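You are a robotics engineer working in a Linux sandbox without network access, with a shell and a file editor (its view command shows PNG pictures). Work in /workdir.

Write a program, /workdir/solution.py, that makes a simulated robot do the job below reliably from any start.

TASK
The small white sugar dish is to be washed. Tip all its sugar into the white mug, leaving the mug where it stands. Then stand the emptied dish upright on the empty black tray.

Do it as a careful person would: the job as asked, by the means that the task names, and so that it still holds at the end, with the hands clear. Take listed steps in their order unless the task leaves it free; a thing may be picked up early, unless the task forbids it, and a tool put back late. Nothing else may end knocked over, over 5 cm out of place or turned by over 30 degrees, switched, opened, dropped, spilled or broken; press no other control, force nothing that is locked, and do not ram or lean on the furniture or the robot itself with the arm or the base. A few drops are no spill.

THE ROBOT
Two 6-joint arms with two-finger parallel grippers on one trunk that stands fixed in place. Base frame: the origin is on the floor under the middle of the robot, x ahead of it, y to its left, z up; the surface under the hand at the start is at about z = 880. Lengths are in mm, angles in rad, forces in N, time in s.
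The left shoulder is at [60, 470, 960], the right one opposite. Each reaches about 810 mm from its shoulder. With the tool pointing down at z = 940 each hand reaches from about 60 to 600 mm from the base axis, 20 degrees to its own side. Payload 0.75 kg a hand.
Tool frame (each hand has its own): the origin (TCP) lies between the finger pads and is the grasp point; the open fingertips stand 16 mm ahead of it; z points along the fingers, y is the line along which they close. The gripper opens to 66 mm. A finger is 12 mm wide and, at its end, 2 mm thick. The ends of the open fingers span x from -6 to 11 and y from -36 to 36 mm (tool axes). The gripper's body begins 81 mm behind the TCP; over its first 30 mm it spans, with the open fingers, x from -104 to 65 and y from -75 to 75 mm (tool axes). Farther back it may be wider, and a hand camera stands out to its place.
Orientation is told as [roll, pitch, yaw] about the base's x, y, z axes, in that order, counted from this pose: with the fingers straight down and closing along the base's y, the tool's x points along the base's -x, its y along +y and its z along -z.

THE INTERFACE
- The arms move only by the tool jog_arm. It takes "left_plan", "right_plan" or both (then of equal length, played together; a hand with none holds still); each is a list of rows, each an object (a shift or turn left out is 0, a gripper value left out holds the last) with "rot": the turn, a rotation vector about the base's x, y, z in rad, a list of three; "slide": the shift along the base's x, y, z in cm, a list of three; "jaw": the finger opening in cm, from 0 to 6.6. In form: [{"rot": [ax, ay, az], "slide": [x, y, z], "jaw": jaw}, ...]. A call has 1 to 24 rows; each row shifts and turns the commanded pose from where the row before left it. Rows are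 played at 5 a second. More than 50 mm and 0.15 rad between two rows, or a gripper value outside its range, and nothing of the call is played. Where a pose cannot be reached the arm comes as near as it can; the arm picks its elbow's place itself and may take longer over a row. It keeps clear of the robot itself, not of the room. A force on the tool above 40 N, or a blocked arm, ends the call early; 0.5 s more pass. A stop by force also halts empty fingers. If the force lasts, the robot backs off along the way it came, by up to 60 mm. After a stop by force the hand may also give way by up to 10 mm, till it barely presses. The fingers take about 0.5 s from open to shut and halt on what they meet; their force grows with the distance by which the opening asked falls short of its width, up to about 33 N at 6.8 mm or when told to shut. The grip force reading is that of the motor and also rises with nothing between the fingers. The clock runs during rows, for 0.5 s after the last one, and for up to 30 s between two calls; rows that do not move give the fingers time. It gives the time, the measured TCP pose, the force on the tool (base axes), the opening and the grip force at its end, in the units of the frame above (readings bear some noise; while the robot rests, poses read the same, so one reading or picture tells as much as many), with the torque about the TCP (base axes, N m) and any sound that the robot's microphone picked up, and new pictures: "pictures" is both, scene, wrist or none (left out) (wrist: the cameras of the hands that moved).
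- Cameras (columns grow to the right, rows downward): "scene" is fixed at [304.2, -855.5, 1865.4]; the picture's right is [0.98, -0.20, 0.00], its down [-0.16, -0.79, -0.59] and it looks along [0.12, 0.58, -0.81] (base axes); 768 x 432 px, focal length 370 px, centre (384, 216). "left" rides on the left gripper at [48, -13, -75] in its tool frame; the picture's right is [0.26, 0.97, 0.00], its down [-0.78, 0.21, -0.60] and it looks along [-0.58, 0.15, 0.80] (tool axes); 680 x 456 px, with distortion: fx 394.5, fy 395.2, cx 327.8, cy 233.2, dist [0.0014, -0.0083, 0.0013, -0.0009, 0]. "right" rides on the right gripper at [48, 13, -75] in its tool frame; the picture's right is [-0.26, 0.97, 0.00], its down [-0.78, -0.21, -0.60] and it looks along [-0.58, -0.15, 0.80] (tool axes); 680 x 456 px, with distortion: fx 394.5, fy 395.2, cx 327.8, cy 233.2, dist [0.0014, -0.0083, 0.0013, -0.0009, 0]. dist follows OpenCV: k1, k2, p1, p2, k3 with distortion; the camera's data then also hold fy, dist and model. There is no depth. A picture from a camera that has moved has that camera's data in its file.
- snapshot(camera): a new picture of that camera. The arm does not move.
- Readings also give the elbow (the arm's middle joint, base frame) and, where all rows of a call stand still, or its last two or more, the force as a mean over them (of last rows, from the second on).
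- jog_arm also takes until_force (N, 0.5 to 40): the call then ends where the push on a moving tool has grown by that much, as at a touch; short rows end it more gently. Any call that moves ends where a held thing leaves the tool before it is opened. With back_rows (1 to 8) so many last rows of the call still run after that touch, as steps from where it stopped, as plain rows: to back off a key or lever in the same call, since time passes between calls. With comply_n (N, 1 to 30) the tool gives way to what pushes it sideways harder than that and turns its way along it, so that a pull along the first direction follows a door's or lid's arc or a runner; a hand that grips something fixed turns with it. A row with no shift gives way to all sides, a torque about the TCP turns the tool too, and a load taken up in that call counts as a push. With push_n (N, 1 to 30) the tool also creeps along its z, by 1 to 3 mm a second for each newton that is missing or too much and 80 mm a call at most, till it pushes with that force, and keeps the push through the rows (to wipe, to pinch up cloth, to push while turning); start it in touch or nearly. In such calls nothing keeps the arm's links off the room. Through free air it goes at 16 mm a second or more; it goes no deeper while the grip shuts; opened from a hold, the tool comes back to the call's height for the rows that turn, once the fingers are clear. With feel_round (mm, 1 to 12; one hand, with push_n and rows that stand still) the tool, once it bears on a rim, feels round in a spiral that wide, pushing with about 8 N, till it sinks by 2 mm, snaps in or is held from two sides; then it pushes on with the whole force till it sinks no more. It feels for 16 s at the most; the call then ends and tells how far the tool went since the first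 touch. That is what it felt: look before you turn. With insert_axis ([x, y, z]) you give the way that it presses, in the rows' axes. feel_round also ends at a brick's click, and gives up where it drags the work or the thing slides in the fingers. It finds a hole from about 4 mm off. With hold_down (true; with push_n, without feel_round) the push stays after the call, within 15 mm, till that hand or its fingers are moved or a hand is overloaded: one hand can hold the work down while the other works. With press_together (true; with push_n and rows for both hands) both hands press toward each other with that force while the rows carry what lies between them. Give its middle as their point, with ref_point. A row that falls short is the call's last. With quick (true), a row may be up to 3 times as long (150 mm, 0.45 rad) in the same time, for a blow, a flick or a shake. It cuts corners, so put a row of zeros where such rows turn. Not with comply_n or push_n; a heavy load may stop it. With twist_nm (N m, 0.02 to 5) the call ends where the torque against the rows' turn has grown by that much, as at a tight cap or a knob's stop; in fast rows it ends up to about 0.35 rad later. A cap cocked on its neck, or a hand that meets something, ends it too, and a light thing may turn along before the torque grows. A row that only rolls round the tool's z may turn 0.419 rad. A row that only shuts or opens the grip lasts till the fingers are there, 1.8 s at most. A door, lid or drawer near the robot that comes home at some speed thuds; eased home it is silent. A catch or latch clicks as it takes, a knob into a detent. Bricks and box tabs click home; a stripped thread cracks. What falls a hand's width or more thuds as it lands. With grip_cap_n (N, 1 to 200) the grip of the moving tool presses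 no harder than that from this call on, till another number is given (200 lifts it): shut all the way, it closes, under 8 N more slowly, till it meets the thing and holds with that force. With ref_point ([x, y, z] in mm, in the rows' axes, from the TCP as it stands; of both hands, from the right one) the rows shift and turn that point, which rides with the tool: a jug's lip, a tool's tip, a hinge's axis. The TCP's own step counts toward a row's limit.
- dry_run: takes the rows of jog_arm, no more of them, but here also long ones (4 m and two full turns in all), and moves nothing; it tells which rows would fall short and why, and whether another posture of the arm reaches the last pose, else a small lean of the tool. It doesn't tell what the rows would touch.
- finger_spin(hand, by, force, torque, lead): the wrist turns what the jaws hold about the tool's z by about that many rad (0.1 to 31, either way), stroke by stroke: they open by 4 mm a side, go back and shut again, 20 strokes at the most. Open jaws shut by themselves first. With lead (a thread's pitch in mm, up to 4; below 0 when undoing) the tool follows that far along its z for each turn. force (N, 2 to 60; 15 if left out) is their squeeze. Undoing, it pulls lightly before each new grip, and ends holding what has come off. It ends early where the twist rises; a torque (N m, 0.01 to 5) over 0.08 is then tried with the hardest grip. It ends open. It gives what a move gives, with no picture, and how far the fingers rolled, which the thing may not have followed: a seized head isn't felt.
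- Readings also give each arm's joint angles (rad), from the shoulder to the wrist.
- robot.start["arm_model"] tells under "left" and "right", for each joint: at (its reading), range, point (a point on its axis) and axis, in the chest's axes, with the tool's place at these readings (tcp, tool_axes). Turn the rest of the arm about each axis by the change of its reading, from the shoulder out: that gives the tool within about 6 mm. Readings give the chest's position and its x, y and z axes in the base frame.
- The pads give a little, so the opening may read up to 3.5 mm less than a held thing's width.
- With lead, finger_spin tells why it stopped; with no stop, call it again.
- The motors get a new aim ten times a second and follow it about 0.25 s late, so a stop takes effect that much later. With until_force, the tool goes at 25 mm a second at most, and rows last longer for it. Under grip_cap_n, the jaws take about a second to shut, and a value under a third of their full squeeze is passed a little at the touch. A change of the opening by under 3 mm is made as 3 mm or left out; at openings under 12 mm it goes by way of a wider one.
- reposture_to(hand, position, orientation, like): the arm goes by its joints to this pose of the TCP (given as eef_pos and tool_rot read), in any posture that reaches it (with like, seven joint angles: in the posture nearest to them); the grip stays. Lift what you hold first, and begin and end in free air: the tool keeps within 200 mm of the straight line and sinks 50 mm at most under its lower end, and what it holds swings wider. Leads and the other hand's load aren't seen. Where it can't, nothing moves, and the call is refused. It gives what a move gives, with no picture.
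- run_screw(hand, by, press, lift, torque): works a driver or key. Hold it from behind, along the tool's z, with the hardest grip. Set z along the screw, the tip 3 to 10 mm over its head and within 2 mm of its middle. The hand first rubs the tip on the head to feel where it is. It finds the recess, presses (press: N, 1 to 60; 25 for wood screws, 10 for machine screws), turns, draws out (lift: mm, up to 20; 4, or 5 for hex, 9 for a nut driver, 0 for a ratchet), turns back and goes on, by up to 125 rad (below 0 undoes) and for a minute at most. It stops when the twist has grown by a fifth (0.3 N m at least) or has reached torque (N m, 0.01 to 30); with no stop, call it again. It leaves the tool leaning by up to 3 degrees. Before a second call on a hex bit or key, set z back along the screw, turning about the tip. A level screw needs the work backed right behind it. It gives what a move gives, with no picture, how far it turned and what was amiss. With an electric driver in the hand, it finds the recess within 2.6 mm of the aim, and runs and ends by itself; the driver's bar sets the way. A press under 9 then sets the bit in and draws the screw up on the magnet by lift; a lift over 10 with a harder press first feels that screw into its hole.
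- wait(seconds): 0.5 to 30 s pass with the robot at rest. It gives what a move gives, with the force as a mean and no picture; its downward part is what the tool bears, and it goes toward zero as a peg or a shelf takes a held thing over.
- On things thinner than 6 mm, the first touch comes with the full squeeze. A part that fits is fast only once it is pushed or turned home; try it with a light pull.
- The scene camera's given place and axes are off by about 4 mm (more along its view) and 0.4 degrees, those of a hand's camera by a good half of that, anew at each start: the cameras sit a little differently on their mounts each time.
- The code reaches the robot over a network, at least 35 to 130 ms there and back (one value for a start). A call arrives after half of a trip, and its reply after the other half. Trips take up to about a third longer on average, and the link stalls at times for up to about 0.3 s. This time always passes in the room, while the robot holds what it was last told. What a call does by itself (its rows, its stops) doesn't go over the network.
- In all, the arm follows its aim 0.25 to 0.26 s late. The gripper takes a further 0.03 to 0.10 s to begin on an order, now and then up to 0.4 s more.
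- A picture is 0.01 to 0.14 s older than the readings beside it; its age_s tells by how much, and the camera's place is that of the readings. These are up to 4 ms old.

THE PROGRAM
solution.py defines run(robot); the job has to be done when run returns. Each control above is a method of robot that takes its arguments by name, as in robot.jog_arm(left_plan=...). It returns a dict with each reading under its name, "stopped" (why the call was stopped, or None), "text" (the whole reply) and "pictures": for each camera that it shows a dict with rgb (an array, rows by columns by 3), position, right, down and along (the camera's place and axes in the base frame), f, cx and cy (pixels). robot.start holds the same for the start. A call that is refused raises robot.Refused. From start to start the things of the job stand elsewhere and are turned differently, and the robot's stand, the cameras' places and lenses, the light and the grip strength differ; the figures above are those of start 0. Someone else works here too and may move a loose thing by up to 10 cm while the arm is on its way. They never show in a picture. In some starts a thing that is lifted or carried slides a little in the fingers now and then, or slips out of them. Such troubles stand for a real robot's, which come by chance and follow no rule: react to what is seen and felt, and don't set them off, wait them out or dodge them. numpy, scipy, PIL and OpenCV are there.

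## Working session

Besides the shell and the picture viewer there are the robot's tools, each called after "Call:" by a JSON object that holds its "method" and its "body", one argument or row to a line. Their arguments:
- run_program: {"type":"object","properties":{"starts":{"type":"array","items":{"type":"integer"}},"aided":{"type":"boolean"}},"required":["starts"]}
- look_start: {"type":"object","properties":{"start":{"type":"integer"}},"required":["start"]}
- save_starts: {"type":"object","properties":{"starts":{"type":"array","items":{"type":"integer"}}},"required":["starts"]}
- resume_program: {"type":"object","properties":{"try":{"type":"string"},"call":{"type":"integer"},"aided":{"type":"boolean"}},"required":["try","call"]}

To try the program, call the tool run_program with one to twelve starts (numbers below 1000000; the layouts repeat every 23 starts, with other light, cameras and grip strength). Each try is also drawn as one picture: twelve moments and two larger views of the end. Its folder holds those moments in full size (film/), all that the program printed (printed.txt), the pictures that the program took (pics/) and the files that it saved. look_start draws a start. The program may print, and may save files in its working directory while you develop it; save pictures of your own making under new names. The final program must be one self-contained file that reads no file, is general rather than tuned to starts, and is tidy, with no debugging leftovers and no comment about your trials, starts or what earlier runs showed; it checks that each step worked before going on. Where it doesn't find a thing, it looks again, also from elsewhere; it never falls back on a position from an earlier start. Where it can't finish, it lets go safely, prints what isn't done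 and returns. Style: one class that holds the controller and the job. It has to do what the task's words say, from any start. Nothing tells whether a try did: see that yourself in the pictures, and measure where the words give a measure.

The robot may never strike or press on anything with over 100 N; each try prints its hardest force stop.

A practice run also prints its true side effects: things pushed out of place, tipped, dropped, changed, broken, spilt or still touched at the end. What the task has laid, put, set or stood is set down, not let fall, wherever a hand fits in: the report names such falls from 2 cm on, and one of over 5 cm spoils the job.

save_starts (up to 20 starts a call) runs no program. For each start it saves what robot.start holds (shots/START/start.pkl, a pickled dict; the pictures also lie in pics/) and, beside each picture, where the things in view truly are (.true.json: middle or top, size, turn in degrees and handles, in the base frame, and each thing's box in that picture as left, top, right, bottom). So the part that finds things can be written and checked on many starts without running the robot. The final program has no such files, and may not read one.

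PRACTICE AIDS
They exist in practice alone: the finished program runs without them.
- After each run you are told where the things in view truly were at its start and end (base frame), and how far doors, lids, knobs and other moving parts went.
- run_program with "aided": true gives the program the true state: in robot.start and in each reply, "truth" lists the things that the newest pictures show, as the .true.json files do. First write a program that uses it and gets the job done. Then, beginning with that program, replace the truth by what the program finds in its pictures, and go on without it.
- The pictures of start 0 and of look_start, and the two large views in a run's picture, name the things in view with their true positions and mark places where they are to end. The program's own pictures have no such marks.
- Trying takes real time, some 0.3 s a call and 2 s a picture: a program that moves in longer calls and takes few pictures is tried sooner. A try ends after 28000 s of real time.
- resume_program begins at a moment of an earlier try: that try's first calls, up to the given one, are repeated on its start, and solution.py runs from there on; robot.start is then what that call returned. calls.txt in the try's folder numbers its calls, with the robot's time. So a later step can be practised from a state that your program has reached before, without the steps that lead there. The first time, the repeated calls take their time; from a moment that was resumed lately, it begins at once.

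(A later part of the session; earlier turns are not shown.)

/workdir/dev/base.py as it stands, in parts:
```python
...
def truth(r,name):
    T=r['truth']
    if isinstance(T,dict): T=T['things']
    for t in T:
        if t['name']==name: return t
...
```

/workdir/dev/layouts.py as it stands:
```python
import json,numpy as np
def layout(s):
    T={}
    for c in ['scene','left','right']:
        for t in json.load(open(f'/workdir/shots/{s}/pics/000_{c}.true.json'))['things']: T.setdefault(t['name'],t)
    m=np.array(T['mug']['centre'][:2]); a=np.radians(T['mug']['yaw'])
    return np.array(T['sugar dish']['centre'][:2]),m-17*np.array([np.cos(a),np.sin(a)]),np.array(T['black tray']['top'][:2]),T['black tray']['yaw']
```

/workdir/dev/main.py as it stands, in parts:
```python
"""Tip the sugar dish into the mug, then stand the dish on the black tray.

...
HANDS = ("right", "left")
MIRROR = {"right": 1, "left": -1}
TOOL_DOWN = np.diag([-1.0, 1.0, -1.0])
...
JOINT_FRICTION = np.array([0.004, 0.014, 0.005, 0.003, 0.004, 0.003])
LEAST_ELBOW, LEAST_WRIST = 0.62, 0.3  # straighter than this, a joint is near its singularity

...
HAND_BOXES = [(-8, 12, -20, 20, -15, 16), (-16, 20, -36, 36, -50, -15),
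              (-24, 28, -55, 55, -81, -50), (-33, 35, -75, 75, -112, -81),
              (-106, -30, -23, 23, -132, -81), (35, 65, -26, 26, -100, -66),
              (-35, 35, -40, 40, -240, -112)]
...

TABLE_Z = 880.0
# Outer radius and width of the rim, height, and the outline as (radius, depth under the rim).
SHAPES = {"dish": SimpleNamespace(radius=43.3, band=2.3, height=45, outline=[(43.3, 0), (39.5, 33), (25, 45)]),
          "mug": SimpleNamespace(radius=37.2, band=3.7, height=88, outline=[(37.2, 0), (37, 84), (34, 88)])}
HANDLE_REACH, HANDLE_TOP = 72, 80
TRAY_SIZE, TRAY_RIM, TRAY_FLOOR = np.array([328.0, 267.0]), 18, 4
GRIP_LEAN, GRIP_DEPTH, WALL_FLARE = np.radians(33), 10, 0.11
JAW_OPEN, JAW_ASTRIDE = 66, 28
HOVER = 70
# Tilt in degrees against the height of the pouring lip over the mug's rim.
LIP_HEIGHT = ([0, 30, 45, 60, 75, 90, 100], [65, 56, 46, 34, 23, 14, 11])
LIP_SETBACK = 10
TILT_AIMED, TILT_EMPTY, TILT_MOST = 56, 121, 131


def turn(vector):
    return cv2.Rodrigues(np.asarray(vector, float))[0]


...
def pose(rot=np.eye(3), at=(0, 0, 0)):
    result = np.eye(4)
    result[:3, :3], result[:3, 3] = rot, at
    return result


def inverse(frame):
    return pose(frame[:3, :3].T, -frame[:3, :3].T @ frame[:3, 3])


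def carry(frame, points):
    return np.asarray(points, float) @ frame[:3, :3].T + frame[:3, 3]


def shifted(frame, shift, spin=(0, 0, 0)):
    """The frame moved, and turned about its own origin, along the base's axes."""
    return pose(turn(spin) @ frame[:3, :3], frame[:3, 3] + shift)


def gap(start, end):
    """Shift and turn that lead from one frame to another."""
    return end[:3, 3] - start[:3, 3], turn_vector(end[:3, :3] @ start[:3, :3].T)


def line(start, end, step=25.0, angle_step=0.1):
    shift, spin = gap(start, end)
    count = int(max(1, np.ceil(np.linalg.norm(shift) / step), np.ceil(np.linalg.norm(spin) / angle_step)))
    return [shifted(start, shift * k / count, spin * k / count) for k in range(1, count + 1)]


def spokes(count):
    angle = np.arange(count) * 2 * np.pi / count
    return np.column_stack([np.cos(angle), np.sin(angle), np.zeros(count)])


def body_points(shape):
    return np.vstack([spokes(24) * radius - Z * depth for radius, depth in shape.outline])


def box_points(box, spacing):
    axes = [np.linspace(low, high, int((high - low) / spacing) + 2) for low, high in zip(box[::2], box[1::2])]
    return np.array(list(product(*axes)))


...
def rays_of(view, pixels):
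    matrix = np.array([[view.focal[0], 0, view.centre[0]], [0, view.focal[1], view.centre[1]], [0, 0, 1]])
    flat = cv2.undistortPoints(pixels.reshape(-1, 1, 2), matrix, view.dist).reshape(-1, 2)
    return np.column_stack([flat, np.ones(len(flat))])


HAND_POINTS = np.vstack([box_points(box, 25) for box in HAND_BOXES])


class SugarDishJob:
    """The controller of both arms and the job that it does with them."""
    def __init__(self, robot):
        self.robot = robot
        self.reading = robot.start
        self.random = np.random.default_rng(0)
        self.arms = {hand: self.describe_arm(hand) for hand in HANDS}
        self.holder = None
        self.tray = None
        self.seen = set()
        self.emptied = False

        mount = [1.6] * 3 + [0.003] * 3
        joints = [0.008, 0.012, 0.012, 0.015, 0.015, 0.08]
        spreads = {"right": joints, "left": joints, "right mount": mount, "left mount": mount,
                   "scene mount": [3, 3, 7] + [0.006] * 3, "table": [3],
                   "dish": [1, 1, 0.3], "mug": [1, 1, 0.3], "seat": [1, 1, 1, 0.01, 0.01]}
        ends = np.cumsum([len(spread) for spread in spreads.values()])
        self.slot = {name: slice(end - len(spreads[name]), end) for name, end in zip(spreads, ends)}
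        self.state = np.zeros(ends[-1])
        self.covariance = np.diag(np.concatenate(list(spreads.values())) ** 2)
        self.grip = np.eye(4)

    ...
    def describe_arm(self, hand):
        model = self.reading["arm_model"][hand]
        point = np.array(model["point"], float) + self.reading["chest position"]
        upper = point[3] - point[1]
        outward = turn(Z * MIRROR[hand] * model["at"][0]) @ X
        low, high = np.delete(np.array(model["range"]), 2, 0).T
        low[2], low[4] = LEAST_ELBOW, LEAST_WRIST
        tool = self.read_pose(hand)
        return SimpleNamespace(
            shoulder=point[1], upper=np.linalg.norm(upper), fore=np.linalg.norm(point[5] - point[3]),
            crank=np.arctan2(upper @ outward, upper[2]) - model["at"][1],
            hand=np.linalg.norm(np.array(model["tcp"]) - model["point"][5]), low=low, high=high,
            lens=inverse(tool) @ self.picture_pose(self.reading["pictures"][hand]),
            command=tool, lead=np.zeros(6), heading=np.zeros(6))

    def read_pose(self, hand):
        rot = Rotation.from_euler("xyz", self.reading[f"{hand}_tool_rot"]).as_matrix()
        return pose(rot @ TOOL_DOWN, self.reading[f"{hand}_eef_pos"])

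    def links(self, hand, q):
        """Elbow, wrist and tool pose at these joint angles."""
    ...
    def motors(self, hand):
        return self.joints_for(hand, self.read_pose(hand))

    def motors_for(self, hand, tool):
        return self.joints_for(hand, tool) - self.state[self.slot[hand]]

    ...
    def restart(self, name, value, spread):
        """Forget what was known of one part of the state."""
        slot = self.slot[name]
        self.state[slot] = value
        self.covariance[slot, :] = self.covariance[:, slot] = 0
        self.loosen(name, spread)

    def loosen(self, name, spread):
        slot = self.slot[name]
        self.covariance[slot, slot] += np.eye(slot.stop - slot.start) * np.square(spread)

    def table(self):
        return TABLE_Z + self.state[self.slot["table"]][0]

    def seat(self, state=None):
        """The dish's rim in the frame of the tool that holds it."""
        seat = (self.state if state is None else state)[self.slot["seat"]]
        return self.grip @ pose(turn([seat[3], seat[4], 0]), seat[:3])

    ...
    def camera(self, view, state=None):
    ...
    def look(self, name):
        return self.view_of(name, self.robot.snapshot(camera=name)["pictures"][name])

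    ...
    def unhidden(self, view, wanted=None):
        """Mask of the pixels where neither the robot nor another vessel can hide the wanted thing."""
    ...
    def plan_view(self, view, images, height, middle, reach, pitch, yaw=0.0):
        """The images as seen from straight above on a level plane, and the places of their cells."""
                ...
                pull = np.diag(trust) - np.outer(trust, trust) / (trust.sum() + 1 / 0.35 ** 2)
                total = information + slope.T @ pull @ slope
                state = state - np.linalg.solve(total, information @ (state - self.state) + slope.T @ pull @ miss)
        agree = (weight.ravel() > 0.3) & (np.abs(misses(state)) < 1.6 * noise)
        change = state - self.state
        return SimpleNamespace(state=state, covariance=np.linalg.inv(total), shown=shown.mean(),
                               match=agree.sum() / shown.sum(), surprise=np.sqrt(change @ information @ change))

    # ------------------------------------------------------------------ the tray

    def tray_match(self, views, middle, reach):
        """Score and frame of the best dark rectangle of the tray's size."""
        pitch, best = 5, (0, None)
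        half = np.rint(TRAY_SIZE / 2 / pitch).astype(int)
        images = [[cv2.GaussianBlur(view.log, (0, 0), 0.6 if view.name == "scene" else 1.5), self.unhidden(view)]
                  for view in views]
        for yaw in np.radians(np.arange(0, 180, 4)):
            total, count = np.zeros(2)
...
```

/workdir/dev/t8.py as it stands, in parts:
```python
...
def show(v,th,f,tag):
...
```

```bash
cd /workdir; df -h . | tail -1; python - <<'E'
s=open('dev/main.py').read()
s=s.replace('''HOVER = 70
''','''HOVER, CRUISE = 65, 113
''')
s=s.replace('''TILT_AIMED, TILT_EMPTY, TILT_MOST = 56, 121, 131
''','''TILT_AIMED, TILT_MOST = 52, 131
TILT_STOPS = (30, 52, 64, 73, 80, 87, 94, 102, 111, 121)
SETBACKS_ALLOWED = 10
''')
s=s.replace('''HAND_POINTS = np.vstack([box_points(box, 25) for box in HAND_BOXES])
''','''def wall_grip(hand):
    """The dish's rim in the frame of a tool that pinches its wall, leaning along the rim."""
    side = -MIRROR[hand]
    flare = turn(X * side * WALL_FLARE)
    wall = SHAPES["dish"].radius - SHAPES["dish"].band / 2
    return inverse(pose(flare @ turn(-Y * GRIP_LEAN) @ TOOL_DOWN, -Y * side * wall - flare @ Z * GRIP_DEPTH))


HAND_POINTS = np.vstack([box_points(box, 25) for box in HAND_BOXES])
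''')
s=s.replace('''        self.holder = None
        self.tray = None
''','''        self.worker, self.helper = HANDS
        self.holder = None
        self.tray = None
        self.origin = None
''')
s=s.replace('''    # ------------------------------------------------------------------ the tray
''','''    def adopt(self, fit, least_shown):
        good = fit is not None and fit.shown >= least_shown and fit.match > 0.5 and fit.surprise < 5
        if good:
            self.state, self.covariance = fit.state, fit.covariance
        return good

    def sight(self, view, thing):
        """Measure a standing thing in one picture, wherever it has gone; false where it doesn't show."""
        known = thing in self.seen
        middle, reach = (self.place(thing), 150) if known else (WORK_MIDDLE, 400)
        lift = self.state[self.slot[thing]][2]
        rings = [place for score, place in self.ring_candidates(view, thing, middle, reach, lift) if score > 0.62]
        if known:
            fit = self.fit_rim(view, thing)
            if fit and rings:
                toward = np.array(rings) - self.camera(view)[:3, 3]
                rays = carry(inverse(self.camera(view)), rings)
                fitted = (inverse(self.camera(view, fit.state)) @ self.rim(thing, fit.state))[:3, 3]
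                if np.linalg.norm(rays / rays[:, 2:] * fitted[2] - fitted, axis=1).min() > 6:
                    fit = None
            if self.adopt(fit, 0.25):
                return True
        for place in rings[:2]:
            before = self.state.copy(), self.covariance.copy()
            self.restart(thing, [*place[:2], lift], [25, 25, 0.5])
            if self.adopt(self.fit_rim(view, thing), 0.6):
                self.seen.add(thing)
                return True
            self.state, self.covariance = before
        return False

    def sight_all(self, view):
        """The standing things that this picture shows."""
        return {thing for thing in ("mug", "dish") if not (thing == "dish" and self.holder) and self.sight(view, thing)}

    def track_seat(self, view):
        """Follow the dish's seat in the fingers, in which it may have slid."""
        self.loosen("seat", [1.5, 0.5, 1.5, 0.02, 0.03])
        return self.adopt(self.fit_rim(view, "dish"), 0.08)

    def graininess(self, view):
        """Share of the dish's visible inside that is rough with grains."""
        shape = SHAPES["dish"]
        eye = inverse(self.rim("dish", motors=view.motors)) @ self.camera(view)
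        rows, columns = np.mgrid[:view.grey.shape[0]:3, :view.grey.shape[1]:3].reshape(2, -1)
        slant = rays_of(view, np.column_stack([columns, rows]).astype(float)) @ eye[:3, :3].T
        hit = eye[:2, 3] - slant[:, :2] * eye[2, 3] / np.minimum(slant[:, 2:], -1e-3)
        clear = cv2.erode(self.unhidden(view, "dish"), np.ones((15, 15)))
        inside = (np.linalg.norm(hit, axis=1) < shape.radius - 8) & (clear[rows, columns] > 0)
        gy, gx = np.gradient(cv2.GaussianBlur(view.log, (0, 0), 1.3))
        xx, xy, yy = (cv2.GaussianBlur(part, (0, 0), 4) for part in (gx * gx, gx * gy, gy * gy))
        weakest = np.sqrt(np.maximum((xx + yy) / 2 - np.hypot((xx - yy) / 2, xy), 0))
        return np.sum(weakest[rows, columns][inside] > 0.012) / max(inside.sum(), 1)

    # ------------------------------------------------------------------ the tray and the table
''')
s=s.replace('''                toward = np.array(rings) - self.camera(view)[:3, 3]
''','')
s=s.replace('''TABLE_Z = 880.0
''','''TABLE_Z = 880.0
WORK_MIDDLE = np.array([450.0, 0.0, TABLE_Z])
''')
s+='''
    def sight_tray(self, views):
        """Find the tray near its last place or before either arm; true where it shows."""
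        areas = [(self.tray[:3, 3], 150)] if self.tray is not None else [
            (arm.shoulder + X * 370, 260) for arm in self.arms.values()]
        score, frame = max((self.tray_match(views, *area) for area in areas), key=lambda match: match[0])
        if score > 0.72:
            self.tray = frame
        return score > 0.72

    def dish_on_tray(self):
        offset = carry(inverse(self.tray), self.place("dish"))[:2]
        return np.all(np.abs(offset) < TRAY_SIZE / 2 - SHAPES["dish"].radius - 25)

    def bare_share(self, view, spots):
        """For each spot, how much of the table round it looks as plain as the table round the dish."""
        (rgb, clear), places = self.plan_view(view, [cv2.GaussianBlur(view.rgb, (0, 0), 1), self.unhidden(view)],
                                              self.table(), self.place("dish"), 330, 6)
        colour, shown = np.log(rgb + 12), clear > 0.99

        def around(spot, radius):
            return np.linalg.norm(places[..., :2] - spot[:2], axis=-1) < radius

        sampled = shown & around(self.place("dish"), 130)
        if not sampled.any():
            return np.full(len(spots), 0.5)
        change = colour - np.median(colour[sampled], axis=0)
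        plain = (np.ptp(change, axis=-1) < 0.13) & (np.abs(change.mean(-1) + 0.1) < 0.45)
        rating = np.where(shown, plain, 0.85)
        return np.array([rating[around(spot, 60)].mean() for spot in spots])

    # ------------------------------------------------------------------ planning

    def outline(self, hand):
        """Points on the hand and on what it holds, in the tool's frame."""
        if hand != self.holder:
            return HAND_POINTS
        return np.vstack([HAND_POINTS, carry(self.seat(), body_points(SHAPES["dish"]))])

    def joint_room(self, hand, tools):
        q = np.array([self.motors_for(hand, tool) for tool in tools])
        if len(q) > 1 and np.abs(np.diff(q, axis=0)).max() > 1.5:
            return -1.0
        return min((q - self.arms[hand].low).min(), (self.arms[hand].high - q).min())

    def ease(self, hand, tools, points=HAND_POINTS):
        """1 where these poses keep well off the joints' limits, the mug and the table; 0 where they touch one."""
        ease = min(self.joint_room(hand, tools) / 0.12, 1)
        if ease > 0 and "mug" in self.seen:
            cloud = np.vstack([carry(tool, points) for tool in tools]) - self.place("mug")
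            radius, height, mug = np.hypot(cloud[:, 0], cloud[:, 1]), cloud[:, 2], SHAPES["mug"]
            gaps = [np.hypot(np.maximum(radius - reach, 0), np.maximum(height - top, 0)).min()
                    for reach, top in ((mug.radius, 0), (HANDLE_REACH, HANDLE_TOP - mug.height))]
            ease = min(ease, min(gaps) / 25, (height.min() + mug.height + 25) / 25)
        return ease

    def raised(self, hand, tool):
        """The pose above this one from which the hand passes over the mug, drawn in where the arm is too short."""
        lift = max(0, self.table() + CRUISE - carry(tool, self.outline(hand))[:, 2].min())
        inward = -turn(Z * self.bearing(hand, tool[:3, 3])) @ X
        for pull in range(0, 121, 15):
            high = shifted(tool, Z * lift + inward * pull)
            if lift == 0 or self.motors_for(hand, high)[2] > LEAST_ELBOW + 0.12:
                break
        return high

    def sweep(self, hand, start, end):
        """Poses from one to another, round the shoulder."""
        first, last = (self.bearing(hand, tool[:3, 3]) for tool in (start, end))

        def facing(angle):
            return pose(turn(Z * angle), self.arms[hand].shoulder)

        near, far = inverse(facing(first)) @ start, inverse(facing(last)) @ end
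        shift, spin = gap(near, far)
        count = max(len(line(start, end)), len(line(near, far)))
        return [facing(first + (last - first) * part) @ shifted(near, shift * part, spin * part)
                for part in np.arange(1, count + 1) / count]

    def aimed(self, hand, eye, target):
        """The tool pose from which its camera, at this place, has the target between the fingertips."""
        lens = self.arms[hand].lens
        sight = lens[:3, :3] @ [0, -0.25, 0.97]
        toward = (target - eye) / np.linalg.norm(target - eye)
        rot = (turn(Z * (np.arctan2(toward[1], toward[0]) + np.arctan2(-sight[1], -sight[0])))
               @ turn(-Y * (np.arccos(-toward[2]) - np.arccos(sight[2]))) @ TOOL_DOWN)
        rot = turn(np.cross(rot @ sight, toward)) @ rot
        return pose(rot, eye - rot @ lens[:3, 3])

    def close_view(self, hand, target, swing, slant):
        """A pose for a close look at a place, from as near to the wanted direction as the arm allows."""
        options = []
        for share, extra in product((1, 0.5, 0), (0, 0.2, 0.4)):
            toward = turn(Z * (self.bearing(hand, target) + share * swing)) @ turn(-Y * (slant + extra)) @ -Z
            tool = self.aimed(hand, target - 240 * toward, target)
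            tool = self.raised(hand, tool)
            options.append((self.ease(hand, [tool]) + 0.1 * share - 0.2 * extra, tool))
        return max(options, key=lambda option: option[0])[1]

    def plan_stand(self, hand, place, seat):
        """Ease and tool pose for taking or leaving the dish, upright with its rim at this place."""
        options = []
        for swing in np.linspace(-1.2, 1.2, 17):
            tool = pose(turn(Z * (self.bearing(hand, place) + swing)), place) @ inverse(seat)
            hover = tool @ pose(at=-Z * HOVER)
            path = [tool] + line(tool, hover, 35) + line(hover, self.raised(hand, hover), 35)
            carried = np.vstack([HAND_POINTS, carry(seat, body_points(SHAPES["dish"]))])
            lifted = shifted(tool, Z * 20)
            top = self.raised(hand, shifted(tool, Z * CRUISE - Z * 0.01))
            ease = min(self.ease(hand, path), self.ease(hand, [lifted] + line(lifted, top, 35), carried))
            options.append((ease - 0.1 * abs(swing), tool))
        return max(options, key=lambda option: option[0])

    def plan_pass(self, hand, place, seat, view):
        """A bare spot for the dish, near its place, that both hands reach."""
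        spots = [place + spoke * distance for distance in (50, 80, 110, 145, 185, 230) for spoke in spokes(16)]
        reach = [np.linalg.norm((spot - self.arms[self.worker].shoulder)[:2]) for spot in spots]
        spots = [spot for spot, far in zip(spots, reach) if far < 660]
        best = (0, None)
        for bare, spot in sorted(zip(self.bare_share(view, spots), spots), key=lambda pair: -pair[0]):
            worth = 4 * bare - 2.8 - np.linalg.norm(spot - place) / 600
            if worth > best[0]:
                ease = min(self.plan_stand(self.worker, spot, wall_grip(self.worker))[0],
                           self.plan_stand(hand, spot, seat)[0])
                best = max(best, (worth - 1.5 * max(0, 0.9 - ease), spot), key=lambda option: option[0])
        if best[1] is None:
            raise RuntimeError("no bare spot is in the reach of both hands")
        return best[1]

    def pour_tool(self, plan, tilt):
        """Where the tool belongs at this tilt of the dish, in degrees."""
        outflow = turn(Z * plan.yaw) @ plan.lip
        rot = turn(np.cross(Z, outflow) * np.radians(tilt)) @ turn(Z * plan.yaw)
        lip = (plan.mug - outflow * LIP_SETBACK + Z * np.interp(tilt, *LIP_HEIGHT)
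               + plan.start * max(0, 1 - tilt / TILT_AIMED))
        return pose(rot, lip - rot @ plan.lip * SHAPES["dish"].radius) @ inverse(self.seat())

    def plan_pour(self, hand):
        """The way of tipping that best keeps off the joints' limits, the mug and whatever stands behind it."""
        mug, options = self.place("mug"), []
        bearing = self.bearing(hand, mug)
        for swing, lip, draw in product(np.radians(np.arange(-75, 76, 12.5)), np.radians([80, 65, 50]), (0, 60, 120)):
            plan = SimpleNamespace(mug=mug, yaw=bearing + swing, lip=turn(-Z * MIRROR[hand] * lip) @ X,
                                   start=-turn(Z * bearing) @ X * draw)
            tools = [self.pour_tool(plan, tilt) for tilt in (0, 25, TILT_AIMED, 70, 85, 100, 111, 121, TILT_MOST)]
            ease = self.ease(hand, tools)
            if ease > 0:
                beyond = max(carry(tool, HAND_POINTS)[:, 0].max() for tool in tools) - max(mug[0] + 60, 620)
                spare = min(self.joint_room(hand, tools), 0.4)
                options.append((ease + 0.3 * spare - max(0, beyond) / 150 - draw / 2000 + 0.2 * lip, plan))
        if not options:
            raise RuntimeError("the mug stands where the hand cannot tip the dish over it")
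        return max(options, key=lambda option: option[0])[1]

    # ------------------------------------------------------------------ moving

    def follow(self, hand, tools, jaw=None, rest=0, in_air=True):
        """Lead the tool through these poses, making up for the joints' friction and sag."""
        arm, q = self.arms[hand], self.motors(hand)
        grip = {} if jaw is None else {"jaw": jaw / 10}
        rows = []
        for tool in tools:
            previous, q = q, self.motors_for(hand, tool)
            arm.heading = np.clip(arm.heading + (q - previous) / 0.002, -1, 1)
            aim = shifted(self.links(hand, q + JOINT_FRICTION * arm.heading)[2], arm.lead[:3], arm.lead[3:])
            for step in line(arm.command, aim, 45, 0.14):
                shift, spin = gap(arm.command, step)
                rows.append({"slide": list(shift / 10), "rot": list(spin), **grip})
                arm.command = step
        self.play(hand, rows + [{"slide": [0, 0, 0], **grip}] * rest)
        if tools and in_air:
            miss = np.concatenate(gap(self.read_pose(hand), self.links(hand, q)[2]))
            arm.lead = np.clip(arm.lead + miss, -LEAD_LIMIT, LEAD_LIMIT)

    def play(self, hand, rows):
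        """Send rows to an arm; a call that ends early, or a dish that is gone, is a setback."""
        arm = self.arms[hand]
        for first in range(0, len(rows), 24):
            self.reading = self.robot.jog_arm(**{f"{hand}_plan": rows[first:first + 24]})
            trouble = self.reading["stopped"] or ("out of reach" in self.reading["text"] and "a pose is out of reach")
            if trouble:
                arm.command, arm.lead, arm.heading = self.read_pose(hand), np.zeros(6), np.zeros(6)
            if hand == self.holder and self.reading[f"{hand}_width"] < 1.2:
                self.let_go(40)
                trouble = "the dish has slipped from the fingers"
            if trouble:
                raise RuntimeError(trouble)

    def settle(self, hand, tool, tolerance=1.5):
        for _ in range(3):
            if np.linalg.norm(gap(self.tool(hand), tool)[0]) < tolerance:
                break
            self.follow(hand, [tool], rest=1)

    def move(self, hand, tool, step=25.0, **options):
        self.follow(hand, line(self.tool(hand), tool, step, step / 250), **options)

    def travel(self, hand, goal, jaw=None):
        """Up, across above the mug's height and down to a pose."""
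        start = self.tool(hand)
        above, beyond = self.raised(hand, start), self.raised(hand, goal)
        if np.linalg.norm(gap(start, above)[0]) > 3:
            self.follow(hand, line(start, above, 18))
        path = self.sweep(hand, above, beyond)
        if np.linalg.norm(gap(beyond, goal)[0]) > 3:
            self.follow(hand, path, jaw)
            path = line(beyond, goal, 18)
        self.follow(hand, path, jaw, rest=2)

    def stand_by(self, hand, target, swing=0.0):
        """Draw an empty hand back near its shoulder, with its camera on a place."""
        eye = self.arms[hand].shoulder + turn(Z * (self.bearing(hand, target) + swing)) @ X * 200 + Z * 280
        self.travel(hand, self.aimed(hand, eye, target), JAW_OPEN)

    def let_go(self, spread):
        """Take the dish as standing about where the fingers had it."""
        place = self.place("dish")
        self.holder = None
        self.restart("dish", [*place[:2], 0], [spread, spread, 0.5])
        if self.dish_on_tray():
            self.state[self.slot["dish"]][2] = TRAY_FLOOR

    # ------------------------------------------------------------------ the job

    def survey(self):
        """Find the dish, the mug and the tray, looking from elsewhere for what is hidden."""
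        views = {name: self.view_of(name, self.robot.start["pictures"][name]) for name in ("scene", *HANDS)}
        for swing in (0.0, 0.9, -0.5, None):
            for view in views.values():
                if view.name == "scene" or len(self.seen) < 2:
                    self.sight_all(view)
            if self.tray is None:
                self.sight_tray([views["scene"]]) or self.sight_tray(list(views.values()))
            if (len(self.seen) == 2 and self.tray is not None) or swing is None:
                break
            for hand in HANDS:
                target = WORK_MIDDLE if len(self.seen) < 2 else self.arms[hand].shoulder * Y + WORK_MIDDLE
                self.stand_by(hand, target, -MIRROR[hand] * swing)
            views = {name: self.look(name) for name in views}
        missing = [name for name in ("dish", "mug") if name not in self.seen] + ["black tray"] * (self.tray is None)
        if missing:
            raise RuntimeError(f"not found: {', '.join(missing)}")
        self.worker, self.helper = sorted(HANDS, key=lambda hand: np.linalg.norm(
            self.arms[hand].shoulder - self.tray[:3, 3]))

    def locate(self, thing):
        """Make sure of a standing thing's place, looking from elsewhere if need be."""
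        free = [hand for hand in (self.helper, self.worker) if hand != self.holder]
        for swing in (None, 0.0, 0.9):
            for hand in free if swing is not None else []:
                self.stand_by(hand, self.place(thing), -MIRROR[hand] * swing)
            if any(self.sight(self.look(name), thing) for name in ("scene", *free)):
                return
        raise RuntimeError(f"the {thing} is not to be seen standing upright")

    def inspect(self, hand, thing):
        """Two close looks at a thing, which also show how the hand's joints and camera are off."""
        shown = False
        for swing, slant in ((-0.7, 0.45), (0.7, 0.8)):
            self.travel(hand, self.close_view(hand, self.place(thing), MIRROR[hand] * swing, slant), JAW_OPEN)
            shown = thing in self.sight_all(self.look(hand))
        if not shown:
            self.locate(thing)

    def fetch(self):
        """Take the dish with the working hand, or with the other where that one cannot."""
        for hand, other in ((self.worker, self.helper), (self.helper, self.worker)):
            if self.plan_stand(hand, self.place("dish"), wall_grip(hand))[0] > 0.45:
                self.stand_by(other, self.place("mug"))
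                if not self.emptied and hand == self.worker:
                    self.inspect(hand, "mug")
                self.inspect(hand, "dish")
                self.pick(hand)
                return
        raise RuntimeError("the dish stands where neither hand can take it")

    def pick(self, hand):
        """Pinch the dish's wall, lift it a little and see that it came along."""
        grip = wall_grip(hand)
        place = self.place("dish")
        ease, tool = self.plan_stand(hand, place, grip)
        if ease < 0.25:
            raise RuntimeError("the dish is too hard to reach for this hand")
        hover = tool @ pose(at=-Z * HOVER)
        self.travel(hand, hover, JAW_OPEN)
        self.settle(hand, hover, 3)
        mug = self.place("mug")
        shown = self.sight_all(self.look(hand))
        self.sight(self.look("scene"), "mug")
        if "dish" not in shown or max(np.linalg.norm(self.place("dish") - place), np.linalg.norm(self.place("mug") - mug)) > 12:
            raise RuntimeError("the dish or the mug is no longer where it stood")
        tool = shifted(tool, self.place("dish") - place)
        near = tool @ pose(at=-Z * 34)
        self.move(hand, near, 12, jaw=JAW_ASTRIDE, rest=1)
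        self.settle(hand, near, 2)
        self.move(hand, tool, 7, rest=1)
        if np.linalg.norm(gap(self.tool(hand), tool)[0]) > 7:
            raise RuntimeError("the fingers did not get astride the dish's wall")
        self.settle(hand, tool, 2)
        self.follow(hand, [], jaw=0, rest=6)
        if not 1.5 < self.reading[f"{hand}_width"] < 12:
            self.follow(hand, [], jaw=JAW_ASTRIDE, rest=3)
            raise RuntimeError("the fingers did not close on the dish's wall")
        self.origin = self.place("dish")
        shallow = self.tool(hand)[2, 3] - tool[2, 3]
        self.grip, self.holder = grip, hand
        self.restart("seat", [0, 0, -shallow, 0, 0], [2, 1.5, 1.5, 0.05, 0.05])
        self.move(hand, shifted(self.tool(hand), Z * 20), 5, rest=3)
        self.track_seat(self.look(hand))

    def set_down(self, hand, place):
        """Stand the dish with its rim at this place, let go and draw back."""
        _, tool = self.plan_stand(hand, place, self.seat())
        upright = tool @ self.seat()
        self.travel(hand, shifted(tool, Z * 30))
        self.track_seat(self.look(hand))
        tool = upright @ inverse(self.seat())
        low = shifted(tool, Z * 10)
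        self.move(hand, low, 7, rest=1)
        self.settle(hand, low)
        self.move(hand, shifted(tool, -Z * 1.5), 3, rest=2, in_air=False)
        self.let_go(4)
        self.follow(hand, [], jaw=JAW_ASTRIDE, rest=4)
        self.move(hand, tool @ pose(at=-Z * HOVER), 10)

    def pass_on(self):
        """Stand the dish where the working hand reaches it."""
        hand = self.holder
        self.set_down(hand, self.spot)
        self.stand_by(hand, self.place("mug"))

    def tip(self, hand, plan, start, end):
        pace = 5 if end < start or end <= TILT_AIMED else 2 if end <= 73 else 1
        tilts = np.linspace(start, end, int(np.ceil(abs(end - start) / pace)) + 1)[1:]
        self.follow(hand, [self.pour_tool(plan, tilt) for tilt in tilts], rest=1)

    def pour(self):
        """Tip the dish slowly over the mug until no grain is left in it, and right it again."""
        hand = self.holder
        self.locate("mug")
        plan = self.plan_pour(hand)
        self.travel(hand, self.pour_tool(plan, 0))
        tilt = 0
        try:
            for stop in (*TILT_STOPS, TILT_MOST):
                view = self.look(hand)
                self.track_seat(view)
                if tilt >= TILT_STOPS[-1] and self.graininess(view) < 0.02:
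                    break
                if tilt <= 80:
                    for other in (self.look("scene"), self.look(self.helper), view):
                        self.sight(other, "mug")
                    if np.linalg.norm(self.place("mug") - plan.mug) > 15:
                        raise RuntimeError("the mug has been moved")
                    plan.mug = self.place("mug")
                start, tilt = tilt, stop
                self.tip(hand, plan, start, stop)
                if tilt >= TILT_STOPS[-1]:
                    self.follow(hand, [], rest=5)
            self.emptied = self.graininess(self.look(hand)) < 0.02
        finally:
            if self.holder and tilt:
                plan.mug = plan.mug + Z * 10
                self.tip(hand, plan, min(tilt, np.degrees(np.arccos(self.rim("dish")[2, 2]))), 0)
        if not self.emptied:
            raise RuntimeError("sugar is left in the dish")

    def put_on_tray(self):
        hand = self.holder
        if not self.sight_tray([self.look("scene")]):
            self.sight_tray([self.look("scene"), self.look(self.helper), self.look(hand)])
        self.set_down(hand, self.tray[:3, 3] * (X + Y) + Z * (self.table() + TRAY_FLOOR + SHAPES["dish"].height))
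        self.travel(hand, self.close_view(hand, self.place("dish"), 0, 0.45), JAW_OPEN)
        self.sight(self.look(hand), "dish")

    def step(self):
        """Do what comes next; true once the job is seen to be done."""
        if len(self.seen) < 2 or self.tray is None:
            self.survey()
        elif self.holder == self.helper:
            self.pass_on()
        elif self.holder:
            self.put_on_tray() if self.emptied else self.pour()
        else:
            self.locate("dish")
            if self.emptied and self.dish_on_tray():
                return True
            if self.plan_stand(self.worker, self.place("dish"), wall_grip(self.worker))[0] <= 0.45:
                self.spot = self.plan_pass(self.helper, self.place("dish"), wall_grip(self.helper), self.look("scene"))
            self.fetch()
        return False

    def run(self):
        setbacks, done = 0, False
        for _ in range(30):
            try:
                done = self.step()
            except (RuntimeError, self.robot.Refused) as setback:
                print(f"Setback: {setback}.")
                setbacks += 1
            if done or setbacks > SETBACKS_ALLOWED:
                break
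        self.stand_by(self.worker, self.tray[:3, 3])
        print("Done." if done else "Not done.")


def run(robot):
    SugarDishJob(robot).run()
'''
s=s.replace('''LEAST_ELBOW, LEAST_WRIST''','''LEAD_LIMIT = np.array([20, 20, 25, 0.06, 0.06, 0.06])
LEAST_ELBOW, LEAST_WRIST''',1)
open('dev/main.py','w').write(s)
E
cat > dev/debug.py <<'E'


# ---- practice instrumentation ----
import pickle, time, traceback, copy
np.set_printoptions(linewidth=220, suppress=True, precision=1)
class Spy:
    def __init__(s, robot): s.rb = robot; s.start = robot.start; s.Refused = robot.Refused; s.n = 0; s.truth = {}; s.take(robot.start)
    def take(s, r):
        T = r.get('truth') or []
        if isinstance(T, dict): T = T['things']
        if r.get('pictures'): s.truth = {t['name']: t for t in T}
        return r
    def __getattr__(s, k):
        f = getattr(s.rb, k)
        def g(**kw): s.n += 1; return s.take(f(**kw))
        return g
class Debug(SugarDishJob):
    def __init__(s, robot): s.records = []; s.depth = 0; super().__init__(robot)
    def say(s, *a): print(f'[{s.robot.n:3d} {s.reading["t"]:5.1f}]', *a)
    def err(s, thing):
        t = s.robot.truth.get({'dish': 'sugar dish'}.get(thing, thing))
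        if not t: return ''
        c = np.array(t['centre'], float)
        if thing == 'mug': a = np.radians(t['yaw']); c[:2] -= 17 * np.array([np.cos(a), np.sin(a)])
        rim = s.rim(thing); e = carry(rim, -Z * SHAPES[thing].height / 2) - c
        return f'err {e} tilt {np.degrees(np.arccos(min(1,rim[2,2]))):.1f}/{t["tilt"]}'
    def view_of(s, name, picture):
        v = super().view_of(name, picture); v.n = s.robot.n
        s.records.append(dict(n=v.n, name=name, picture={k: p for k, p in picture.items() if k != 'rgb'}, state=s.state.copy(), covariance=s.covariance.copy(), holder=s.holder, grip=s.grip, seen=set(s.seen), tray=s.tray, truth=s.robot.truth, stage=getattr(s, 'stage', ''),
                              reading={k: p for k, p in s.reading.items() if k not in ('pictures', 'truth')}))
        return v
    def fit_rim(s, view, thing):
        f = super().fit_rim(view, thing); s.fits = getattr(s, 'fits', '') + (f' (m{f.match:.2f} s{f.shown:.2f} u{f.surprise:.1f})' if f else ' (-)'); return f
    def ring_candidates(s, *a):
        c = super().ring_candidates(*a); s.fits = getattr(s, 'fits', '') + (f' ring{c[0][0]:.2f}' if c else ''); return c
    def sight(s, view, thing):
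        s.fits = ''; ok = super().sight(view, thing)
        if ok or 'm' in s.fits: s.say(f'  {view.name} {thing}', 'OK' if ok else '--', s.fits, s.place(thing), s.err(thing))
        return ok
    def track_seat(s, view):
        s.fits = ''; ok = super().track_seat(view)
        s.say(f'  {view.name} seat', 'OK' if ok else '--', s.fits, s.state[s.slot['seat']] * [1, 1, 1, 57.3, 57.3], s.err('dish'), 'w', s.reading[f'{s.holder}_width'], 'grain %.3f' % s.graininess(view)); return ok
    def tray_match(s, *a):
        r = super().tray_match(*a); s.say('  tray', [v.name for v in a[0]], '%.2f' % r[0], r[1][:2, 3] if r[1] is not None else '', s.robot.truth.get('black tray', {}).get('top')); return r
    def plan_pour(s, hand):
        p = super().plan_pour(hand); T = [s.pour_tool(p, t) for t in range(0, 132, 10)]
        s.say('  plan swing %.0f lip %.0f draw %.0f ease %.2f room %.2f' % (np.degrees(p.yaw - s.bearing(hand, p.mug)), np.degrees(np.arctan2(p.lip[1], p.lip[0])), np.linalg.norm(p.start), s.ease(hand, T), s.joint_room(hand, T))); return p
    def follow(s, hand, tools, *a, **k):
        try: super().follow(hand, tools, *a, **k)
        except RuntimeError: s.say('STOP', s.reading['text'].replace('\n', ' | ')); raise
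        if VERBOSE:
            d = gap(tools[-1], s.tool(hand)) if tools else (np.zeros(3), np.zeros(3))
            s.say(f'    {hand} n{len(tools)} at {s.tool(hand)[:3,3]} miss {d[0]} {np.degrees(np.linalg.norm(d[1])):.1f} lead {s.arms[hand].lead[:3]} room {s.joint_room(hand, tools) if tools else 0:.2f} F {s.reading[hand+"_ft_force"]} w {s.reading[hand+"_width"]}')
def _stage(name):
    def f(s, *a, **k):
        s.stage = name; s.say(name, *[x for x in a if isinstance(x, str)]); return getattr(SugarDishJob, name)(s, *a, **k)
    setattr(Debug, name, f)
for _n in ('survey', 'locate', 'inspect', 'pick', 'set_down', 'pour', 'put_on_tray', 'stand_by'): _stage(_n)
VERBOSE = True
def run(robot):
    job = Debug(Spy(robot))
    try: job.run()
    except Exception: traceback.print_exc(); print(traceback.format_exc())
    finally:
        job.say('dq', job.state[:12] * 1000, 'table %.1f' % job.table())
        pickle.dump(dict(start={k: ({c: {a: b for a, b in p.items() if a != 'rgb'} for c, p in v.items()} if k == 'pictures' else v) for k, v in robot.start.items()}, records=job.records), open('log.pkl', 'wb'))
E
cat > dev/t11.py <<'E'
import sys,pickle,time; sys.path.insert(0,'/workdir/dev')
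from main import *
from layouts import layout
np.set_printoptions(linewidth=220,suppress=True,precision=0)
class R: pass
for s in range(int(sys.argv[1]),int(sys.argv[2])):
    r=R(); r.start=pickle.load(open(f'/workdir/shots/{s}/start.pkl','rb')); J=SugarDishJob(r)
    d,m,t,yaw=layout(s); J.restart('dish',[*d,0],[1,1,1]); J.restart('mug',[*m,0],[1,1,1]); J.seen={'dish','mug'}
    o=f'{s:2d} d{d} m{m}'; t0=time.time()
    for h in HANDS:
        e,T=J.plan_stand(h,J.place('dish'),wall_grip(h)); D=T@wall_grip(h); o+=f' {h} {e:5.2f} sw{np.degrees(np.arctan2(D[1,0],D[0,0])-J.bearing(h,d)):4.0f}'
        if h=='right': er=e
    if er<=0.45:
        v=J.view_of('scene',r.start['pictures']['scene'])
        try: sp=J.plan_pass('left',J.place('dish'),wall_grip('left'),v); o+=f' spot {sp[:2]} bare {J.bare_share(v,[sp])[0]:.2f} e {J.plan_stand("right",sp,wall_grip("right"))[0]:.2f}'
        except RuntimeError as e: o+=' NOSPOT'
    o+=' %.1fs'%(time.time()-t0); t0=time.time()
    J.holder='right'; J.grip=wall_grip('right'); p=J.plan_pour('right'); T=[J.pour_tool(p,a) for a in range(0,132,5)]
    o+=' | pour swing %.0f lip %.0f draw %.0f ease %.2f room %.2f xmax %.0f' % (np.degrees(p.yaw - J.bearing('right', p.mug)), np.degrees(np.arctan2(p.lip[1], p.lip[0])), np.linalg.norm(p.start), J.ease('right', T), J.joint_room('right', T),max(carry(x,HAND_POINTS)[:,0].max() for x in T))
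    e,T=J.plan_stand('right',np.r_[t,929],J.seat()); o+=f' tray {e:.2f}'
    J.holder=None
    o+=' views '+' '.join('%.2f'%J.joint_room(h,[J.close_view(h,J.place(th),MIRROR[h]*sw,sl)]) for h,th in (('right','mug'),('right' if er>.45 else 'left','dish')) for sw,sl in ((-0.7, 0.45), (0.7, 0.8)))
    print(o,'%.1fs'%(time.time()-t0))
E
python dev/t11.py 0 12 & python dev/t11.py 12 23 > /tmp/o2; wait; cat /tmp/o2
```

```text
/dev/vda        252G  2.1G   80G   3% /
 0 d[484. 147.] m[ 521. -200.] right -3.53 sw   0 left  1.00 sw   0 spot [484.   2.] bare 1.00 e 1.00 0.1s | pour swing -63 lip -50 draw 120 ease 0.39 room 0.39 xmax 622 tray 1.00 views 0.43 0.65 0.21 0.80 0.1s
 1 d[386. -11.] m[ 383. -167.] right  0.97 sw -17 left  1.00 sw   0 0.0s | pour swing -50 lip -50 draw 0 ease 0.39 room 0.52 xmax 533 tray 1.00 views 0.46 0.79 0.44 0.65 0.2s
12 d[506. 125.] m[ 426. -229.] right -3.53 sw   0 left  1.00 sw   0 spot [404.  83.] bare 1.00 e 0.97 0.1s | pour swing -50 lip -50 draw 0 ease 0.39 room 0.51 xmax 555 tray 1.00 views 0.47 0.79 0.43 0.65 0.2s
13 d[348. 131.] m[ 484. -132.] right  0.07 sw  26 left  1.00 sw   0 spot [426.  53.] bare 0.99 e 1.00 0.1s | pour swing -50 lip -50 draw 60 ease 0.39 room 0.32 xmax 624 tray 1.00 views 0.38 0.61 0.61 0.92 0.1s
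14 d[389. 124.] m[ 560. -212.] right -1.85 sw  26 left  1.00 sw   0 spot [420.  50.] bare 0.99 e 1.00 0.1s | pour swing -63 lip -65 draw 120 ease 0.18 room 0.21 xmax 627 tray 1.00 views 0.23 0.50 0.56 0.92 0.1s
15 d[359. 159.] m[ 338. -126.] right -3.53 sw   0 left  1.00 sw   0 spot [390.  85.] bare 0.99 e 0.98 0.1s | pour swing -63 lip -50 draw 0 ease 0.39 room 0.46 xmax 478 tray 1.00 views 0.46 0.79 0.62 0.92 0.2s
16 d[402.  22.] m[ 459. -114.] right  1.00 sw   0 left  1.00 sw   0 0.0s | pour swing -50 lip -50 draw 60 ease 0.39 room 0.37 xmax 606 tray 1.00 views 0.43 0.65 0.15 0.44 0.1s
17 d[493. 144.] m[ 549. -148.] right -3.53 sw   0 left  1.00 sw  -0 spot [415.  66.] bare 0.99 e 0.98 0.1s | pour swing -63 lip -65 draw 120 ease 0.18 room 0.10 xmax 620 tray 1.00 views 0.51 0.35 0.12 0.76 0.1s
18 d[459.   5.] m[ 427. -150.] right  0.70 sw  -9 left  1.00 sw   0 0.0s | pour swing -50 lip -50 draw 0 ease 0.39 room 0.42 xmax 573 tray 1.00 views 0.33 0.78 0.45 0.28 0.1s
19 d[495. 118.] m[ 404. -150.] right -3.54 sw   0 left  1.00 sw   0 spot [393.  76.] bare 1.00 e 1.00 0.1s | pour swing -50 lip -50 draw 0 ease 0.39 room 0.53 xmax 553 tray 1.00 views 0.42 0.79 0.46 0.67 0.1s
20 d[306. 108.] m[ 357. -170.] right  1.00 sw   0 left  1.00 sw  -0 0.0s | pour swing -63 lip -50 draw 0 ease 0.39 room 0.59 xmax 484 tray 1.00 views 0.48 0.79 0.40 0.21 0.2s
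21 d[447. 144.] m[464. -93.] right -3.53 sw   0 left  1.00 sw  -0 spot [313.  89.] bare 1.00 e 1.00 0.1s | pour swing -50 lip -50 draw 60 ease 0.39 room 0.23 xmax 613 tray 1.00 views 0.31 0.56 0.40 0.90 0.1s
22 d[407.  77.] m[ 556. -166.] right  0.98 sw   9 left  1.00 sw   0 0.0s | pour swing -63 lip -65 draw 120 ease 0.18 room 0.15 xmax 626 tray 1.00 views 0.54 0.38 0.26 0.45 0.1sTraceback (most recent call last):
  File "/workdir/dev/t11.py", line 18, in <module>
    J.holder='right'; J.grip=wall_grip('right'); p=J.plan_pour('right'); T=[J.pour_tool(p,a) for a in range(0,132,5)]
                                                   ~~~~~~~~~~~^^^^^^^^^
  File "/workdir/dev/main.py", line 686, in plan_pour
    raise RuntimeError("the mug stands where the hand cannot tip the dish over it")
RuntimeError: the mug stands where the hand cannot tip the dish over it
```

```bash
cd /workdir; cat > dev/t12.py <<'E'
import sys,pickle,time; sys.path.insert(0,'/workdir/dev')
from main import *
np.set_printoptions(linewidth=220,suppress=True,precision=0)
class R: pass
r=R(); r.start=pickle.load(open(f'/workdir/shots/1/start.pkl','rb')); J=SugarDishJob(r)
J.restart('mug',[450,-150,0],[1,1,1]); J.holder='right'; J.grip=wall_grip('right'); m=J.place('mug')
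for lip in (35,50,65,80,90):
    p=SimpleNamespace(mug=m,yaw=0,lip=turn(-Z*np.radians(lip))@X,start=np.zeros(3)); print('lip',lip)
    for t in (0,25,52,70,85,100,111,121,131):
        T=J.pour_tool(p,t); o=f'  {t:3d} tcp {T[:3,3]-m}'
        for b in HAND_BOXES:
            c=carry(T,box_points(b,10))-m; rr=np.hypot(c[:,0],c[:,1])
            o+=' | %3.0f %3.0f'%tuple(np.hypot(np.maximum(rr-a,0),np.maximum(c[:,2]-h,0)).min() for a,h in((37,0),(72,-8)))
        c=carry(T@J.seat(),np.vstack([spokes(72)*(43.3-3.8*d/33)-Z*d for d in range(0,34,3)]))-m; rr=np.hypot(c[:,0],c[:,1])
        print(o,'low',(carry(T,HAND_POINTS)[:,2].min()-880).round(),'dish %.0f'%np.hypot(np.maximum(np.abs(rr-35.3)-1.9,0),np.maximum(c[:,2],0)).min())
E
python dev/t12.py
```

```text
lip 35
    0 tcp [-44.  72.  55.] |  48  44 |  73  68 | 106  98 | 137 127 | 149 150 | 125 111 | 169 157 low 121.0 dish 32
   25 tcp [-42.  70.  77.] |  65  64 |  88  90 | 118 120 | 146 147 | 159 166 | 143 140 | 182 182 low 144.0 dish 30
   52 tcp [-29.  61.  87.] |  66  71 |  84  92 | 107 115 | 126 134 | 139 141 | 145 151 | 167 175 low 151.0 dish 23
   70 tcp [-15.  52.  86.] |  62  69 |  73  81 |  86  94 |  99 104 | 111 104 | 138 146 | 138 144 low 149.0 dish 20
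   85 tcp [-2. 42. 83.] |  58  66 |  62  70 |  66  74 |  77  75 |  91  75 | 127 135 | 116 113 low 140.0 dish 18
  100 tcp [13. 32. 79.] |  56  64 |  51  59 |  48  54 |  62  49 |  76  53 | 112 120 |  99  85 low 103.0 dish 17
  111 tcp [23. 25. 77.] |  56  64 |  46  54 |  39  43 |  56  33 |  69  42 | 104 109 |  92  70 low 80.0 dish 19
  121 tcp [32. 18. 73.] |  56  64 |  40  48 |  31  31 |  52  21 |  65  34 |  96  96 |  87  58 low 60.0 dish 19
  131 tcp [41. 12. 68.] |  49  57 |  32  36 |  24  17 |  49  14 |  61  28 |  88  82 |  84  50 low 32.0 dish 19
lip 50
    0 tcp [-34.  82.  55.] |  50  45 |  72  68 | 102  97 | 133 124 | 150 150 | 123 108 | 166 155 low 121.0 dish 32
   25 tcp [-32.  80.  80.] |  69  65 |  87  88 | 114 115 | 139 138 | 159 167 | 139 135 | 177 176 low 145.0 dish 30
   52 tcp [-21.  66.  93.] |  72  77 |  86  94 | 105 113 | 120 128 | 146 152 | 139 145 | 165 173 low 157.0 dish 23
   70 tcp [-9. 51. 94.] |  68  75 |  75  83 |  84  92 |  92  97 | 118 116 | 131 139 | 136 141 low 155.0 dish 20
   85 tcp [ 3. 37. 91.] |  64  72 |  64  72 |  63  71 |  71  68 |  97  87 | 119 127 | 114 110 low 148.0 dish 18
  100 tcp [16. 22. 86.] |  62  70 |  53  61 |  45  52 |  56  41 |  80  63 | 106 112 |  97  82 low 117.0 dish 17
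  111 tcp [25. 11. 84.] |  63  71 |  48  56 |  36  40 |  51  26 |  73  50 |  98 102 |  91  67 low 93.0 dish 19
  121 tcp [33.  2. 80.] |  59  67 |  42  48 |  28  28 |  48  14 |  68  39 |  91  90 |  86  56 low 68.0 dish 19
  131 tcp [40. -7. 74.] |  52  60 |  33  36 |  22  14 |  44   9 |  63  31 |  83  77 |  83  48 low 40.0 dish 19
lip 65
    0 tcp [-23.  89.  55.] |  51  45 |  70  68 |  99  96 | 127 122 | 150 150 | 119 104 | 161 152 low 121.0 dish 32
   25 tcp [-21.  86.  83.] |  71  67 |  84  86 | 107 109 | 130 129 | 159 167 | 133 127 | 170 168 low 146.0 dish 30
   52 tcp [-13.  68.  98.] |  77  80 |  85  92 |  99 106 | 112 116 | 147 155 | 131 135 | 158 162 low 160.0 dish 23
   70 tcp [-4. 50. 99.] |  74  81 |  77  85 |  81  89 |  86  90 | 123 127 | 121 128 | 132 136 low 161.0 dish 20
   85 tcp [ 4. 32. 96.] |  70  78 |  66  74 |  61  69 |  65  61 | 101  97 | 109 115 | 110 105 low 141.0 dish 18
  100 tcp [13. 13. 92.] |  68  76 |  56  64 |  42  49 |  51  34 |  83  71 |  96 101 |  94  78 low 112.0 dish 17
  111 tcp [20. -1. 90.] |  68  76 |  50  58 |  33  38 |  46  19 |  75  56 |  90  91 |  88  64 low 95.0 dish 19
  121 tcp [ 25. -13.  85.] |  62  70 |  42  47 |  26  23 |  43   8 |  69  44 |  83  80 |  84  53 low 75.0 dish 19
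  131 tcp [ 31. -25.  78.] |  54  62 |  34  34 |  20   9 |  39   4 |  63  34 |  77  68 |  81  46 low 41.0 dish 19
lip 80
    0 tcp [-9. 94. 55.] |  51  45 |  68  68 |  95  94 | 122 120 | 149 150 | 114  99 | 156 149 low 121.0 dish 32
   25 tcp [-9. 90. 84.] |  72  67 |  81  84 |  99 104 | 120 120 | 158 166 | 125 117 | 161 159 low 147.0 dish 30
   52 tcp [ -5.  70. 100.] |  80  80 |  81  88 |  89  95 | 100 100 | 145 153 | 121 119 | 146 145 low 160.0 dish 23
   70 tcp [ -1.  48. 102.] |  78  84 |  75  83 |  75  81 |  78  78 | 122 130 | 108 112 | 125 124 low 157.0 dish 20
   85 tcp [  2.  28. 100.] |  76  84 |  68  76 |  58  66 |  58  55 | 100 104 |  96 101 | 105  99 low 135.0 dish 18
  100 tcp [ 6.  6. 95.] |  73  81 |  57  65 |  40  47 |  45  27 |  82  76 |  84  86 |  90  72 low 107.0 dish 17
  111 tcp [ 9. -9. 93.] |  70  78 |  49  56 |  31  33 |  40  12 |  74  60 |  79  77 |  83  58 low 86.0 dish 19
  121 tcp [ 11. -23.  88.] |  63  71 |  41  44 |  23  18 |  38   3 |  67  46 |  73  67 |  79  48 low 63.0 dish 19
  131 tcp [ 14. -36.  81.] |  55  63 |  33  32 |  17   4 |  33   0 |  62  34 |  68  56 |  77  42 low 24.0 dish 19
lip 90
    0 tcp [ 0. 94. 55.] |  51  45 |  66  67 |  92  94 | 119 118 | 149 150 | 110  96 | 152 147 low 121.0 dish 32
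   25 tcp [ 0. 91. 84.] |  72  67 |  78  82 |  94 100 | 112 114 | 157 165 | 118 109 | 154 152 low 147.0 dish 30
   52 tcp [  0.  70. 101.] |  80  81 |  77  84 |  81  88 |  90  89 | 143 151 | 112 107 | 136 134 low 161.0 dish 23
   70 tcp [  0.  48. 103.] |  78  84 |  71  79 |  66  73 |  69  65 | 119 127 |  99  98 | 116 111 low 145.0 dish 20
   85 tcp [  0.  27. 100.] |  77  85 |  65  73 |  53  59 |  52  45 |  98 102 |  87  88 |  98  90 low 124.0 dish 18
  100 tcp [ 0.  5. 96.] |  75  83 |  57  65 |  38  44 |  39  24 |  80  76 |  76  75 |  84  67 low 102.0 dish 17
  111 tcp [  0. -11.  93.] |  70  78 |  48  54 |  29  28 |  35   8 |  72  60 |  71  66 |  79  53 low 80.0 dish 19
  121 tcp [  0. -25.  88.] |  63  71 |  40  43 |  22  15 |  33   0 |  65  46 |  66  57 |  75  44 low 48.0 dish 19
  131 tcp [  0. -38.  81.] |  55  63 |  32  31 |  15   2 |  29   0 |  61  33 |  61  47 |  73  38 low 11.0 dish 19
```

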